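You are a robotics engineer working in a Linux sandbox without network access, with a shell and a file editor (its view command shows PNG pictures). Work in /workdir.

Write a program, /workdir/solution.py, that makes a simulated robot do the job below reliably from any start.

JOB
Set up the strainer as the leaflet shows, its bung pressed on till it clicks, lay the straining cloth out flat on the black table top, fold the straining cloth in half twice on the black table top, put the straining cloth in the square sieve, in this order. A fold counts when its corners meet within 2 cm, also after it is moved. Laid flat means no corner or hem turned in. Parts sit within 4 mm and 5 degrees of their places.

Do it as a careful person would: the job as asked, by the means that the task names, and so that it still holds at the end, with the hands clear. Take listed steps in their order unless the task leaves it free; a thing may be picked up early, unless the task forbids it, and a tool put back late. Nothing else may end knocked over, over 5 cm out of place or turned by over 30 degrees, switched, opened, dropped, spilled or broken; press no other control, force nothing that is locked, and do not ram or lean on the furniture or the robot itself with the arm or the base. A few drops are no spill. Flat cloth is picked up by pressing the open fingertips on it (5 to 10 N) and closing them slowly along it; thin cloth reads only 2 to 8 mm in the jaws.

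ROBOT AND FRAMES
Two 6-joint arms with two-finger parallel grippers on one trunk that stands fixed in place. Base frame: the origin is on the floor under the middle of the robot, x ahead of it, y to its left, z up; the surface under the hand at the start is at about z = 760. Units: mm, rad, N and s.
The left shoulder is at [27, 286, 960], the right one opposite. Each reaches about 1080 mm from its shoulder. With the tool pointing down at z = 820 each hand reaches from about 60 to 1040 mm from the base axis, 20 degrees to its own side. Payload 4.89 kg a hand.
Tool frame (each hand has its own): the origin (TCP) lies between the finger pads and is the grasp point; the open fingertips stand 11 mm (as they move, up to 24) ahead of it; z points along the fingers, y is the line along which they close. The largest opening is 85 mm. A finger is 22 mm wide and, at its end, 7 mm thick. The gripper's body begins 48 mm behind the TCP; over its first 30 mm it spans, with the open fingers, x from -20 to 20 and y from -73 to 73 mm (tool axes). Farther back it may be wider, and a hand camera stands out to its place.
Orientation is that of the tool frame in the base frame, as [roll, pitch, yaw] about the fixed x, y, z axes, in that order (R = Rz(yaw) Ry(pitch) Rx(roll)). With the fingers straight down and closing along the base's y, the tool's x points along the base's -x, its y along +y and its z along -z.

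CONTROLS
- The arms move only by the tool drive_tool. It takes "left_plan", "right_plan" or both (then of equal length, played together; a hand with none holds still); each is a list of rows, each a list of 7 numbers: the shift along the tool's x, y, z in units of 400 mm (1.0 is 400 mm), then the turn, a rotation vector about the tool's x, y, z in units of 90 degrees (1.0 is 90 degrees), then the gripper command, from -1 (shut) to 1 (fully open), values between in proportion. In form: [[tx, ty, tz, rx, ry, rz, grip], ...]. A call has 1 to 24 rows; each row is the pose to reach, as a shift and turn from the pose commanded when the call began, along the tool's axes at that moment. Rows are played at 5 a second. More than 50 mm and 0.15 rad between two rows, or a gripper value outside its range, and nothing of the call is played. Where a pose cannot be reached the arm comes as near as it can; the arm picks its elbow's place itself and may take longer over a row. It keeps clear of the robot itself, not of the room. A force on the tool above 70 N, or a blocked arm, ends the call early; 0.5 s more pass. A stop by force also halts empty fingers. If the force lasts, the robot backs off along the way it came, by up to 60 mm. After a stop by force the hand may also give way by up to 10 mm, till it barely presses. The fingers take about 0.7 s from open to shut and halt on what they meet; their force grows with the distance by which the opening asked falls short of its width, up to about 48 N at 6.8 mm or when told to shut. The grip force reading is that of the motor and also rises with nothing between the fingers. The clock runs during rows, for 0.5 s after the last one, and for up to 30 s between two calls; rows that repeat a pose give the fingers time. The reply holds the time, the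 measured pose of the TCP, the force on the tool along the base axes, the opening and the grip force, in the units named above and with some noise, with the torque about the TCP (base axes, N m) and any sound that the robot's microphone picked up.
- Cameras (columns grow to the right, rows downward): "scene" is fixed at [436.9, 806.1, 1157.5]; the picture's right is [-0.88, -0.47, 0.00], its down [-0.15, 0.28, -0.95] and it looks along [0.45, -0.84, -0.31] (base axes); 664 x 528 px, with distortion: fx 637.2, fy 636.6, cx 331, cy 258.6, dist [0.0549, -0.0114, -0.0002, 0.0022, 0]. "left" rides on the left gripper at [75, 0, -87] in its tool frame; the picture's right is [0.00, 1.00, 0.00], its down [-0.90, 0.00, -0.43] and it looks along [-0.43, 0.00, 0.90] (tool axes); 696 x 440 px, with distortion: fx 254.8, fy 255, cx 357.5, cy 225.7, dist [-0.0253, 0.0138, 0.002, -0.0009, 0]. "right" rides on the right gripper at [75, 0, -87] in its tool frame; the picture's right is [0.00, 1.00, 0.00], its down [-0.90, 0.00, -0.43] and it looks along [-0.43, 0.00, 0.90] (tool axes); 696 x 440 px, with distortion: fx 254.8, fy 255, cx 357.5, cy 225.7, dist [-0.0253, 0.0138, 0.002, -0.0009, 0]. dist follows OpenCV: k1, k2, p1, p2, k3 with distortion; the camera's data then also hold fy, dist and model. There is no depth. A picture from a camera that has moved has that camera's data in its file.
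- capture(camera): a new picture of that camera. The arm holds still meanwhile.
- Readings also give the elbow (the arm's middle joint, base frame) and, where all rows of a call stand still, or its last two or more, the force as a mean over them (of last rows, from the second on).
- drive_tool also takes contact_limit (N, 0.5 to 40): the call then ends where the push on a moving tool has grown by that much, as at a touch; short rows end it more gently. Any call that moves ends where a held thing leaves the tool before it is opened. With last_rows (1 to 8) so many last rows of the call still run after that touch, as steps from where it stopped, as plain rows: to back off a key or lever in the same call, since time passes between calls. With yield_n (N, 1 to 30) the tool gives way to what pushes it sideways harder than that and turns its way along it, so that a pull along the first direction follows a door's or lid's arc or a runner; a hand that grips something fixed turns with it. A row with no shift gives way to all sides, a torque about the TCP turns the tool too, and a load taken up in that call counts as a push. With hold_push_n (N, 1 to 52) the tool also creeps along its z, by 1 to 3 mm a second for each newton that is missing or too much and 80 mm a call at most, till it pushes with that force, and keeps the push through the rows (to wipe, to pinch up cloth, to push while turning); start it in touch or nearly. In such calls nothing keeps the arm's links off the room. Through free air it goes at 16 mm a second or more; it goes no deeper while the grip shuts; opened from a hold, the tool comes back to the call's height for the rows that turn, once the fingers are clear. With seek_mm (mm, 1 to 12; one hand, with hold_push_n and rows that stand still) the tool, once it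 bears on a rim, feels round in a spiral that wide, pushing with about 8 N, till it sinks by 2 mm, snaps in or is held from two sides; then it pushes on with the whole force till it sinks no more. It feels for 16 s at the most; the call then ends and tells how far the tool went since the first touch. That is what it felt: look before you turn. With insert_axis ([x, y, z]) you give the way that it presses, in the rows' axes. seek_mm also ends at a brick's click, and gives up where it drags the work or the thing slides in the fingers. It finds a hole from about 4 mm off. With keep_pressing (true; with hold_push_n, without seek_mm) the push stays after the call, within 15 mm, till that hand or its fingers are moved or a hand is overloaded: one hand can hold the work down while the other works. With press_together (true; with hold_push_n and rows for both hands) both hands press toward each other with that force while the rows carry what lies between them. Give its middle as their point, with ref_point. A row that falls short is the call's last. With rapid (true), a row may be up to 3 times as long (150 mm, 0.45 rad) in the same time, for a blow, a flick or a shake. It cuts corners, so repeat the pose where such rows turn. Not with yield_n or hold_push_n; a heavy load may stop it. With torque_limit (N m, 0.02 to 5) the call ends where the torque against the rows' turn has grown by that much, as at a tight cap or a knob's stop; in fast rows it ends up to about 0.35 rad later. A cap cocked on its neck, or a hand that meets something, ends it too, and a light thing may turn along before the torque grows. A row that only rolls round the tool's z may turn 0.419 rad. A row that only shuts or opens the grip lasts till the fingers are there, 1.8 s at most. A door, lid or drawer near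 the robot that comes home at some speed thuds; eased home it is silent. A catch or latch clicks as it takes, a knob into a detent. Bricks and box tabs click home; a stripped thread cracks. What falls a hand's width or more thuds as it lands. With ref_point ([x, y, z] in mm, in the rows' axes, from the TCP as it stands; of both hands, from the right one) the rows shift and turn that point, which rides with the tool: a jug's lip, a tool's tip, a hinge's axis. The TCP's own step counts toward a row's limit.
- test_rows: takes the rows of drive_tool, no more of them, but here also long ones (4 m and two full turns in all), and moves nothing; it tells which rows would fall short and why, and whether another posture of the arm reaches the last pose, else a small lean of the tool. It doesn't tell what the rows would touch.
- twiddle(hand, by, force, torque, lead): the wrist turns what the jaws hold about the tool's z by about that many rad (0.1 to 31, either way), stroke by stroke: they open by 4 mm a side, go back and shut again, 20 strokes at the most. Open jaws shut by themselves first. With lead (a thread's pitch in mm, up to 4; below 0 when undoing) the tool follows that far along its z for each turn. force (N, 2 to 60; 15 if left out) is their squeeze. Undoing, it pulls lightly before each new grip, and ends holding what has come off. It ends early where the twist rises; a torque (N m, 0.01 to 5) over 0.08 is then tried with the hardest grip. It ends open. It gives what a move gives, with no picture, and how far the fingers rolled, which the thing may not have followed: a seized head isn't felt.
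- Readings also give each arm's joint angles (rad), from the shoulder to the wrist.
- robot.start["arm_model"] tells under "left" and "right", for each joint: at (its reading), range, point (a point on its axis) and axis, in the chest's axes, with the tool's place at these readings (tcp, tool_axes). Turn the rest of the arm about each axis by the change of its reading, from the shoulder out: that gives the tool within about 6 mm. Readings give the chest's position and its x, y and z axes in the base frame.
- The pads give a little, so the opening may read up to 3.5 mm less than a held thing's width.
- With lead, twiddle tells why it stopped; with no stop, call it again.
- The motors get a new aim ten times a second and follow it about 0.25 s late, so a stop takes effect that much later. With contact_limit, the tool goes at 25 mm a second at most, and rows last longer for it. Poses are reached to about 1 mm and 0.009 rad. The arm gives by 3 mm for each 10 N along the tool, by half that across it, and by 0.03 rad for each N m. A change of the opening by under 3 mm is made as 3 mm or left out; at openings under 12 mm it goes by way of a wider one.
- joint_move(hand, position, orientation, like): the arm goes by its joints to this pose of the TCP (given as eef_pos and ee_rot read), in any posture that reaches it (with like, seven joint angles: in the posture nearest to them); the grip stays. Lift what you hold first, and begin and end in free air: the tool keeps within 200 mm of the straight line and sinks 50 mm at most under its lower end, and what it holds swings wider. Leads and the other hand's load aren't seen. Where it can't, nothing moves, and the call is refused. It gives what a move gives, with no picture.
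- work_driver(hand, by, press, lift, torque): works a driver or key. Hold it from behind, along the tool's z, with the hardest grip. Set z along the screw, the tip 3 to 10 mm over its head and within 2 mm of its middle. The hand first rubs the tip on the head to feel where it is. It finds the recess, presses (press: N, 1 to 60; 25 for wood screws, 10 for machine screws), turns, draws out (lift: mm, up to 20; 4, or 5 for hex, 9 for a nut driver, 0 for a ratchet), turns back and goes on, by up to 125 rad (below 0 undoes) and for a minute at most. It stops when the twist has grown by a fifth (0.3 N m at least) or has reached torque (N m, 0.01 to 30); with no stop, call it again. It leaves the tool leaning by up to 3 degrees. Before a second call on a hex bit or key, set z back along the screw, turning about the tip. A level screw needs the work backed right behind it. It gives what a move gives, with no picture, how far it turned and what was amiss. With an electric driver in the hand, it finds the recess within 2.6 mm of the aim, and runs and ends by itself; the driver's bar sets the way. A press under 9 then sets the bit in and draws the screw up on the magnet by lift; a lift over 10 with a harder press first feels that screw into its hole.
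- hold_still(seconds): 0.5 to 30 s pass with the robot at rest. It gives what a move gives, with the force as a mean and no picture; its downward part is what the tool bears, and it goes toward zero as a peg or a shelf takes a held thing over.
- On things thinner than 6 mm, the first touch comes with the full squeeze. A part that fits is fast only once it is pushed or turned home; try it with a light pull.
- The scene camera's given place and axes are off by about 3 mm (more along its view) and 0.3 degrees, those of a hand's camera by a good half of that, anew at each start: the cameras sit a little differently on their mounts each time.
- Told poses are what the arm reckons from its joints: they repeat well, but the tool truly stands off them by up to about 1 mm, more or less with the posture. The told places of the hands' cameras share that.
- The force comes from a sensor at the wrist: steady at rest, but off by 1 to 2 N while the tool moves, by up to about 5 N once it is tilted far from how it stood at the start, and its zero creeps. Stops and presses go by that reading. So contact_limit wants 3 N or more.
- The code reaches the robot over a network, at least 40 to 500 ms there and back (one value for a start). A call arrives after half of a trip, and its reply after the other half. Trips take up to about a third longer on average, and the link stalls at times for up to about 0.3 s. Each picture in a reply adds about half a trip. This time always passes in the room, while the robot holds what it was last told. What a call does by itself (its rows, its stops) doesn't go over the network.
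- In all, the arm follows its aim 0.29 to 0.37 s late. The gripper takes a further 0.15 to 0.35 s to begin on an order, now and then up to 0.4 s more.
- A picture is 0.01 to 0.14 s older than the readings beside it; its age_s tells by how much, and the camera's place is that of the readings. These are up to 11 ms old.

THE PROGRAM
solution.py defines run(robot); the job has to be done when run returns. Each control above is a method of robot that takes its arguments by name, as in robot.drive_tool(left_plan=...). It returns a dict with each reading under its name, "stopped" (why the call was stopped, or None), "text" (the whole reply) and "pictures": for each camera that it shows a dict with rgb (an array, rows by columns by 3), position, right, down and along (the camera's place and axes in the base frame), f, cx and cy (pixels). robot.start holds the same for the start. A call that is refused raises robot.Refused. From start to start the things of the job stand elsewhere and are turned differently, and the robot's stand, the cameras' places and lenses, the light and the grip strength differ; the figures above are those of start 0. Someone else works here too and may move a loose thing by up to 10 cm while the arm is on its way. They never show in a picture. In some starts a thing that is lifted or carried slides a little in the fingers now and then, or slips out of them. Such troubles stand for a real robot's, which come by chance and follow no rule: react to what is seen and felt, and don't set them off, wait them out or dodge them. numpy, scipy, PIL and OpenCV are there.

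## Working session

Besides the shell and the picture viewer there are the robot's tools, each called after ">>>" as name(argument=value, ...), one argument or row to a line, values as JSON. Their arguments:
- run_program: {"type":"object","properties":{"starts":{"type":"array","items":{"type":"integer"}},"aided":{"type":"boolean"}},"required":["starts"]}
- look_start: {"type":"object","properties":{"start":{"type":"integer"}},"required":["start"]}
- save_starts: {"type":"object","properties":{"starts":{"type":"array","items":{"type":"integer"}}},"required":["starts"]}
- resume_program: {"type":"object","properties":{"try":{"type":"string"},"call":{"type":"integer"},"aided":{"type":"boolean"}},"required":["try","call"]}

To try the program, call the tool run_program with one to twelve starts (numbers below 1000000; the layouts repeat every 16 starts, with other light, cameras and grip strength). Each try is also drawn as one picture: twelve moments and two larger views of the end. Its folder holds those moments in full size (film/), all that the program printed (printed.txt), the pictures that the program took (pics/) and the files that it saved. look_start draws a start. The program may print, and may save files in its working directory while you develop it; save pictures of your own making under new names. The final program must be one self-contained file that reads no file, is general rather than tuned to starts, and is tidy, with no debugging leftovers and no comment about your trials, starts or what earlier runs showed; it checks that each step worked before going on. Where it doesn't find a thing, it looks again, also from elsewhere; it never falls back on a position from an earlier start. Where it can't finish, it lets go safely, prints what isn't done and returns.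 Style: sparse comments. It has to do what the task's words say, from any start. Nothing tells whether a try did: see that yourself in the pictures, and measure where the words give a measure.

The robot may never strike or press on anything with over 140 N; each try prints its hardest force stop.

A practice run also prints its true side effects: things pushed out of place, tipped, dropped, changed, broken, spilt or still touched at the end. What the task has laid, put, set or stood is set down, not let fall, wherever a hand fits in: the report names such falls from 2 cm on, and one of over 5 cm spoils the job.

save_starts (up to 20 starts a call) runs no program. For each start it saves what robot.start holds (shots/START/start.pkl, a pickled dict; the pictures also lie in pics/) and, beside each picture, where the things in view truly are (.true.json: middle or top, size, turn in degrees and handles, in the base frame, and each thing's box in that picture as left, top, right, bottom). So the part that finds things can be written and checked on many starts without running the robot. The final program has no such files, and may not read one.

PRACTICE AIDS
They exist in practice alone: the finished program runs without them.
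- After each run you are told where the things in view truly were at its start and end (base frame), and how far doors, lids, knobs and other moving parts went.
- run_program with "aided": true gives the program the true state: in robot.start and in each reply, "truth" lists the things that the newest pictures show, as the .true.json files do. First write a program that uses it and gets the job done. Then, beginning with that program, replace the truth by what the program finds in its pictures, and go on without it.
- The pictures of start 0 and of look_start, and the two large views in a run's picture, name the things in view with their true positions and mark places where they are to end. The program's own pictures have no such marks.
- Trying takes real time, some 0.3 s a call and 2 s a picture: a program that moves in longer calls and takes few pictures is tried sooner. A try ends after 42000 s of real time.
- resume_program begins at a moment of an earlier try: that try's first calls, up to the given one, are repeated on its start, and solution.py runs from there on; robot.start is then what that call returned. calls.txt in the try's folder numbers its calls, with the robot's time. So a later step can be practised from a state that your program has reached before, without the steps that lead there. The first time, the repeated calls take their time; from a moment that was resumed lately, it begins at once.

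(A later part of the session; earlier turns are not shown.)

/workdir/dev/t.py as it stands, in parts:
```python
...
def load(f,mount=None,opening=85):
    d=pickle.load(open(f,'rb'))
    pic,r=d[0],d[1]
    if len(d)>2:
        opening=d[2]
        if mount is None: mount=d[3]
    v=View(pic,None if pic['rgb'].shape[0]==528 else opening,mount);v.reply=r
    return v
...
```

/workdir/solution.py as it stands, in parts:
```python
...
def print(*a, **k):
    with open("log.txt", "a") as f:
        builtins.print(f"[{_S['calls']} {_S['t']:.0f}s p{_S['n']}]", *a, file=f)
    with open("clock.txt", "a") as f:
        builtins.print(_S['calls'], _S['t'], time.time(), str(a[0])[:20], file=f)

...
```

View /workdir/tmp/a.png

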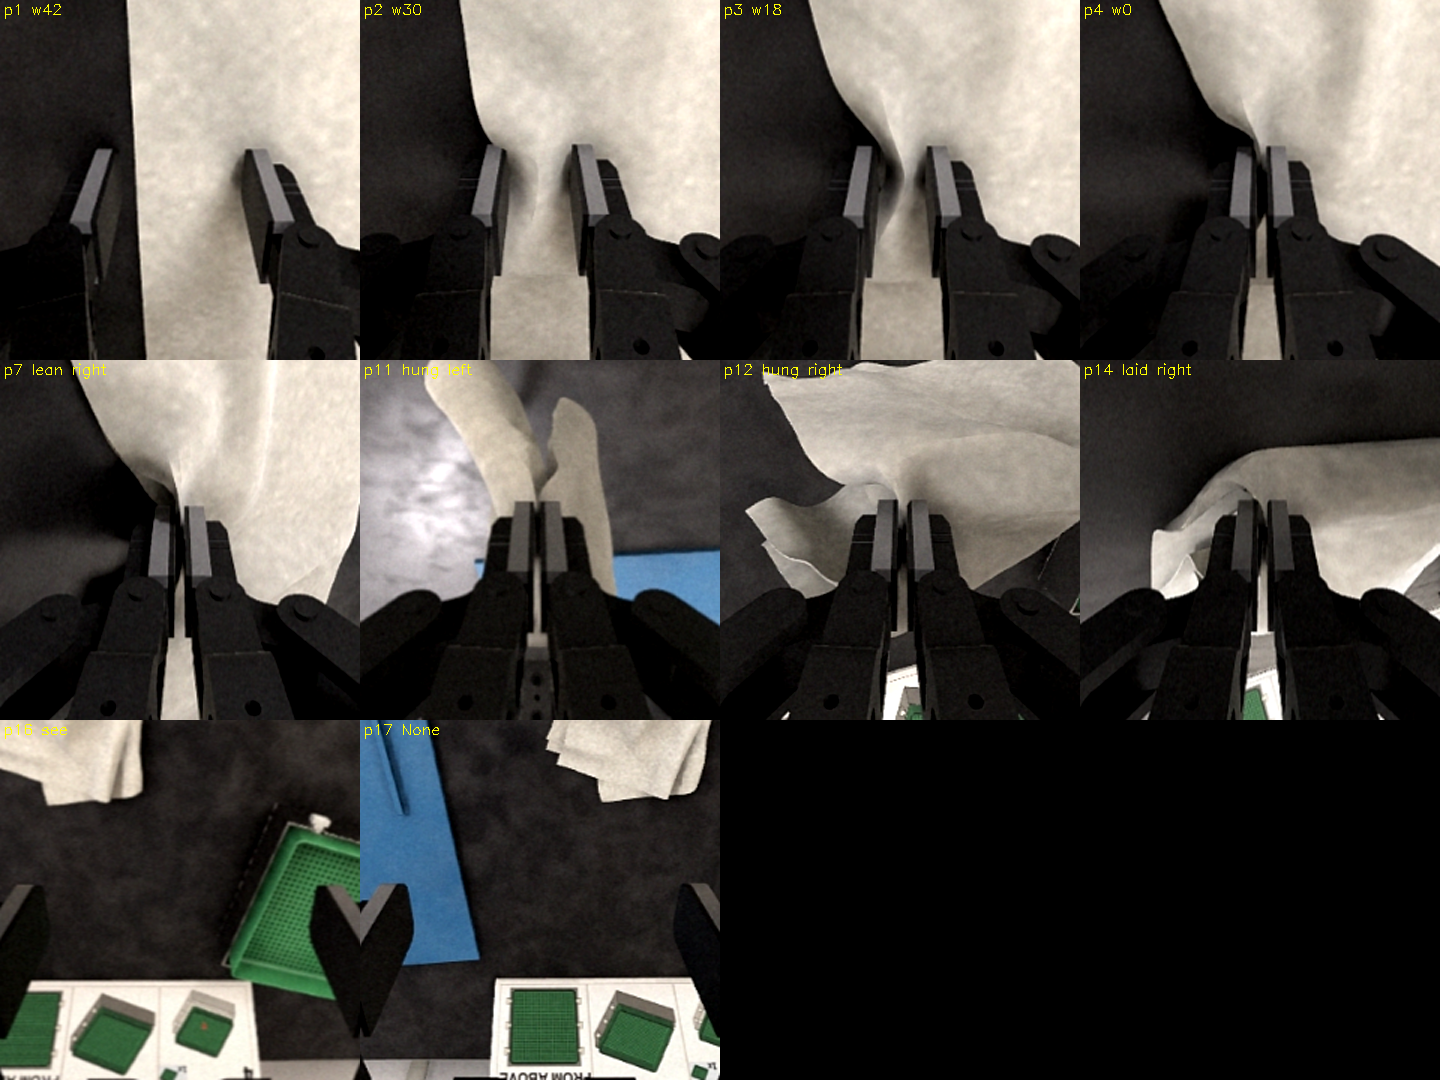

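```bash
cd /workdir; sed -n '/^def roll/,/^def EXP/p' runs/099*/solution.py; RUNDIR=099_start109 dev/hp 300 4 up,mid,high,low > /dev/null; python3 - <<'E'
import json,glob
for s in range(16):
    T={t['name']+str(i):t for i,t in enumerate(json.load(open(glob.glob(f'/workdir/shots/{s}/pics/*scene.true.json')[0]))) } if False else None
E
dev/py <<'E'
import json,glob
for s in range(16):
    seen={}
    for f in glob.glob(f'/workdir/shots/{s}/**/*.true.json',recursive=True):
        J=json.load(open(f)); J=J if isinstance(J,list) else J.get('things',J)
        for t in J: seen.setdefault(t['name'],t)
    g=lambda n:([int(x) for x in (seen[n].get('centre') or seen[n].get('top'))[:2]],[v for k,v in seen[n].items() if 'turn' in k or 'yaw' in k]) if n in seen else None
    print(s,'pan',g('straining pan'),'board',g('sieve board'),'table',g('black table top'))
E
```

```text
def roll(w, t): return min(t / (w + 7), 0.1 * t)

def edge_pinch(job, hand, inward, w0, t, stages):
    arms = job.arms; ridge = np.cross(inward, UP)
    R0 = arms.rot(hand); inner = arms.pos(hand) + R0[:, 2] * tip_length(w0) + inward * w0 / 2
    def pose(w):
        R = turn(ridge * (roll(w, t) - roll(w0, t))) @ R0
        return inner - R[:, 2] * tip_length(w) - inward * w / 2, R
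    last = w0
    for steps in stages:
        off = UP * (arms.pos(hand)[2] - pose(last)[0][2]); path = []
        for k, w in enumerate(steps):
            p, R = pose(max(last, 3)); last = w
            path.append((p + off + R[:, 0] * 0.3 * (k % 2) * (k < len(steps) - 2), R, w))
        arms.play({hand: path}, hold_push_n=7, keep_pressing=True)
        log("edge", arms.width(hand), arms.force(hand), "torque", arms.torque(hand) @ ridge)
        if len(stages) > 1: _S["tag"] = f"w{last}"; arms.look(hand)

def EXP(job):
0 pan ([820, 320], [2.0]) board ([809, -421], [-94.0]) table ([775, 0], [0.0])
1 pan ([667, 469], [-141.0]) board ([635, -261], [-104.0]) table ([675, 150], [0.0])
2 pan ([644, 215], [-148.0]) board ([626, -423], [-103.0]) table ([675, -50], [0.0])
3 pan ([806, 313], [170.0]) board ([682, -378], [-77.0]) table ([775, 50], [0.0])
4 pan ([678, 451], [-97.0]) board ([775, -266], [-97.0]) table ([725, 150], [0.0])
5 pan ([739, 355], [-43.0]) board ([681, -390], [-74.0]) table ([775, 50], [0.0])
6 pan ([732, 388], [85.0]) board ([655, -224], [-92.0]) table ([675, 150], [0.0])
7 pan ([602, 342], [-81.0]) board ([565, -290], [-84.0]) table ([625, 50], [0.0])
8 pan ([561, 418], [4.0]) board ([542, -237], [-72.0]) table ([625, 100], [0.0])
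9 pan ([709, 381], [85.0]) board ([603, -349], [-92.0]) table ([625, 50], [0.0])
10 pan ([518, 347], [6.0]) board ([566, -345], [-80.0]) table ([625, 100], [0.0])
11 pan ([615, 437], [-71.0]) board ([664, -266], [-80.0]) table ([625, 150], [0.0])
12 pan ([727, 451], [103.0]) board ([691, -268], [-103.0]) table ([725, 100], [0.0])
13 pan ([719, 371], [-17.0]) board ([661, -294], [-85.0]) table ([675, 100], [0.0])
14 pan ([761, 275], [-25.0]) board ([813, -448], [-83.0]) table ([775, -50], [0.0])
15 pan ([678, 359], [85.0]) board ([525, -182], [-95.0]) table ([625, 100], [0.0])
```

View /workdir/tmp/a.png

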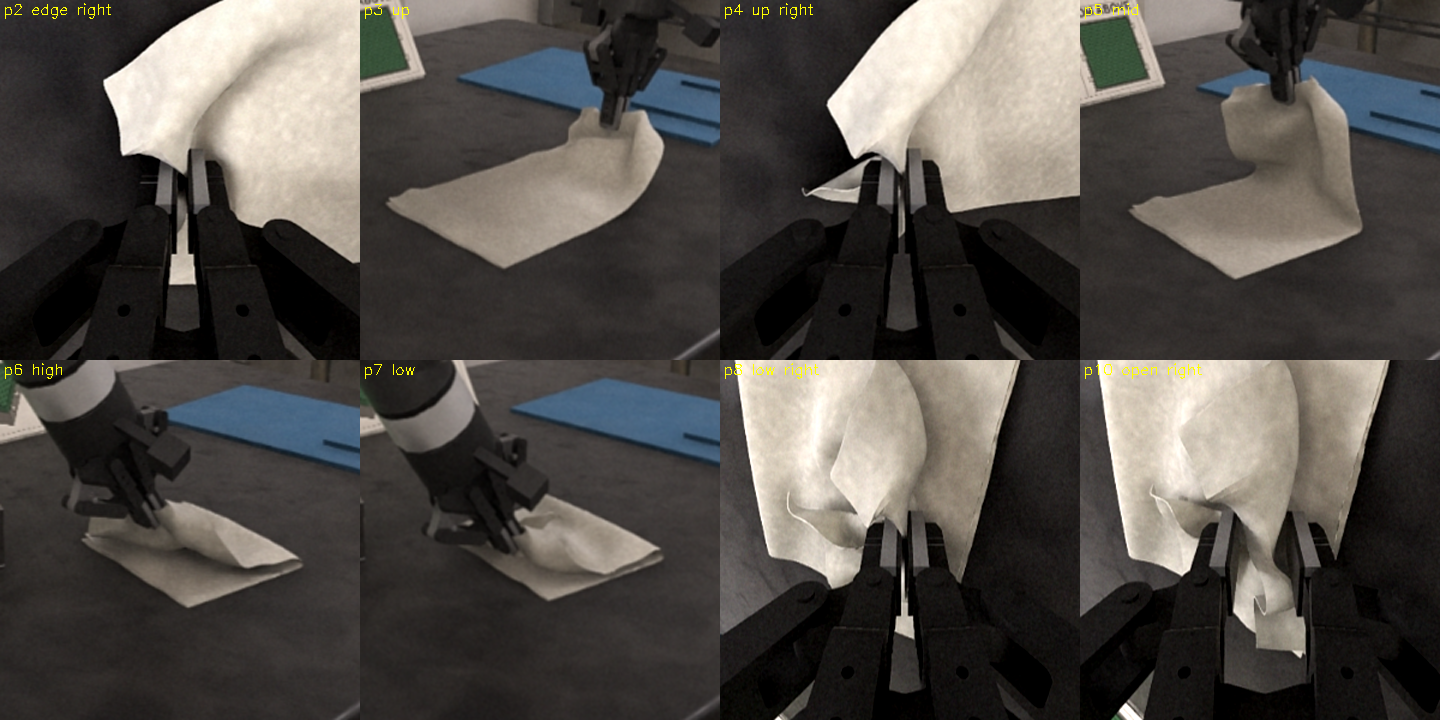

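```bash
cd /workdir && wc -l dev/*.py
```

```text
   101 dev/a_head.py
   193 dev/b_view.py
    81 dev/base0.py
   283 dev/c_parts.py
    36 dev/cam0.py
    32 dev/chain.py
   119 dev/d_table.py
   251 dev/e_arms.py
   154 dev/exp1.py
   744 dev/f_strainer.py
     5 dev/final.py
    21 dev/free.py
   119 dev/g_outline.py
   699 dev/h_cloth.py
    28 dev/hang.py
     4 dev/m1.py
    16 dev/m10.py
    39 dev/m11.py
    16 dev/m12.py
    36 dev/m13.py
     8 dev/m14.py
    29 dev/m15.py
    24 dev/m16.py
    27 dev/m17.py
    14 dev/m18.py
    34 dev/m19.py
    13 dev/m2.py
    24 dev/m3.py
    45 dev/m4.py
    39 dev/m5.py
    18 dev/m6.py
    22 dev/m7.py
     2 dev/m8.py
     8 dev/m9.py
    15 dev/mont.py
    53 dev/old_exp0.py
    26 dev/st.py
    12 dev/stdata.py
   165 dev/t.py
     3 dev/v1.py
     1 dev/v2.py
     1 dev/v3.py
   160 dev/x.py
    15 dev/y_run.py
   103 dev/z_dev.py
  3838 total
```

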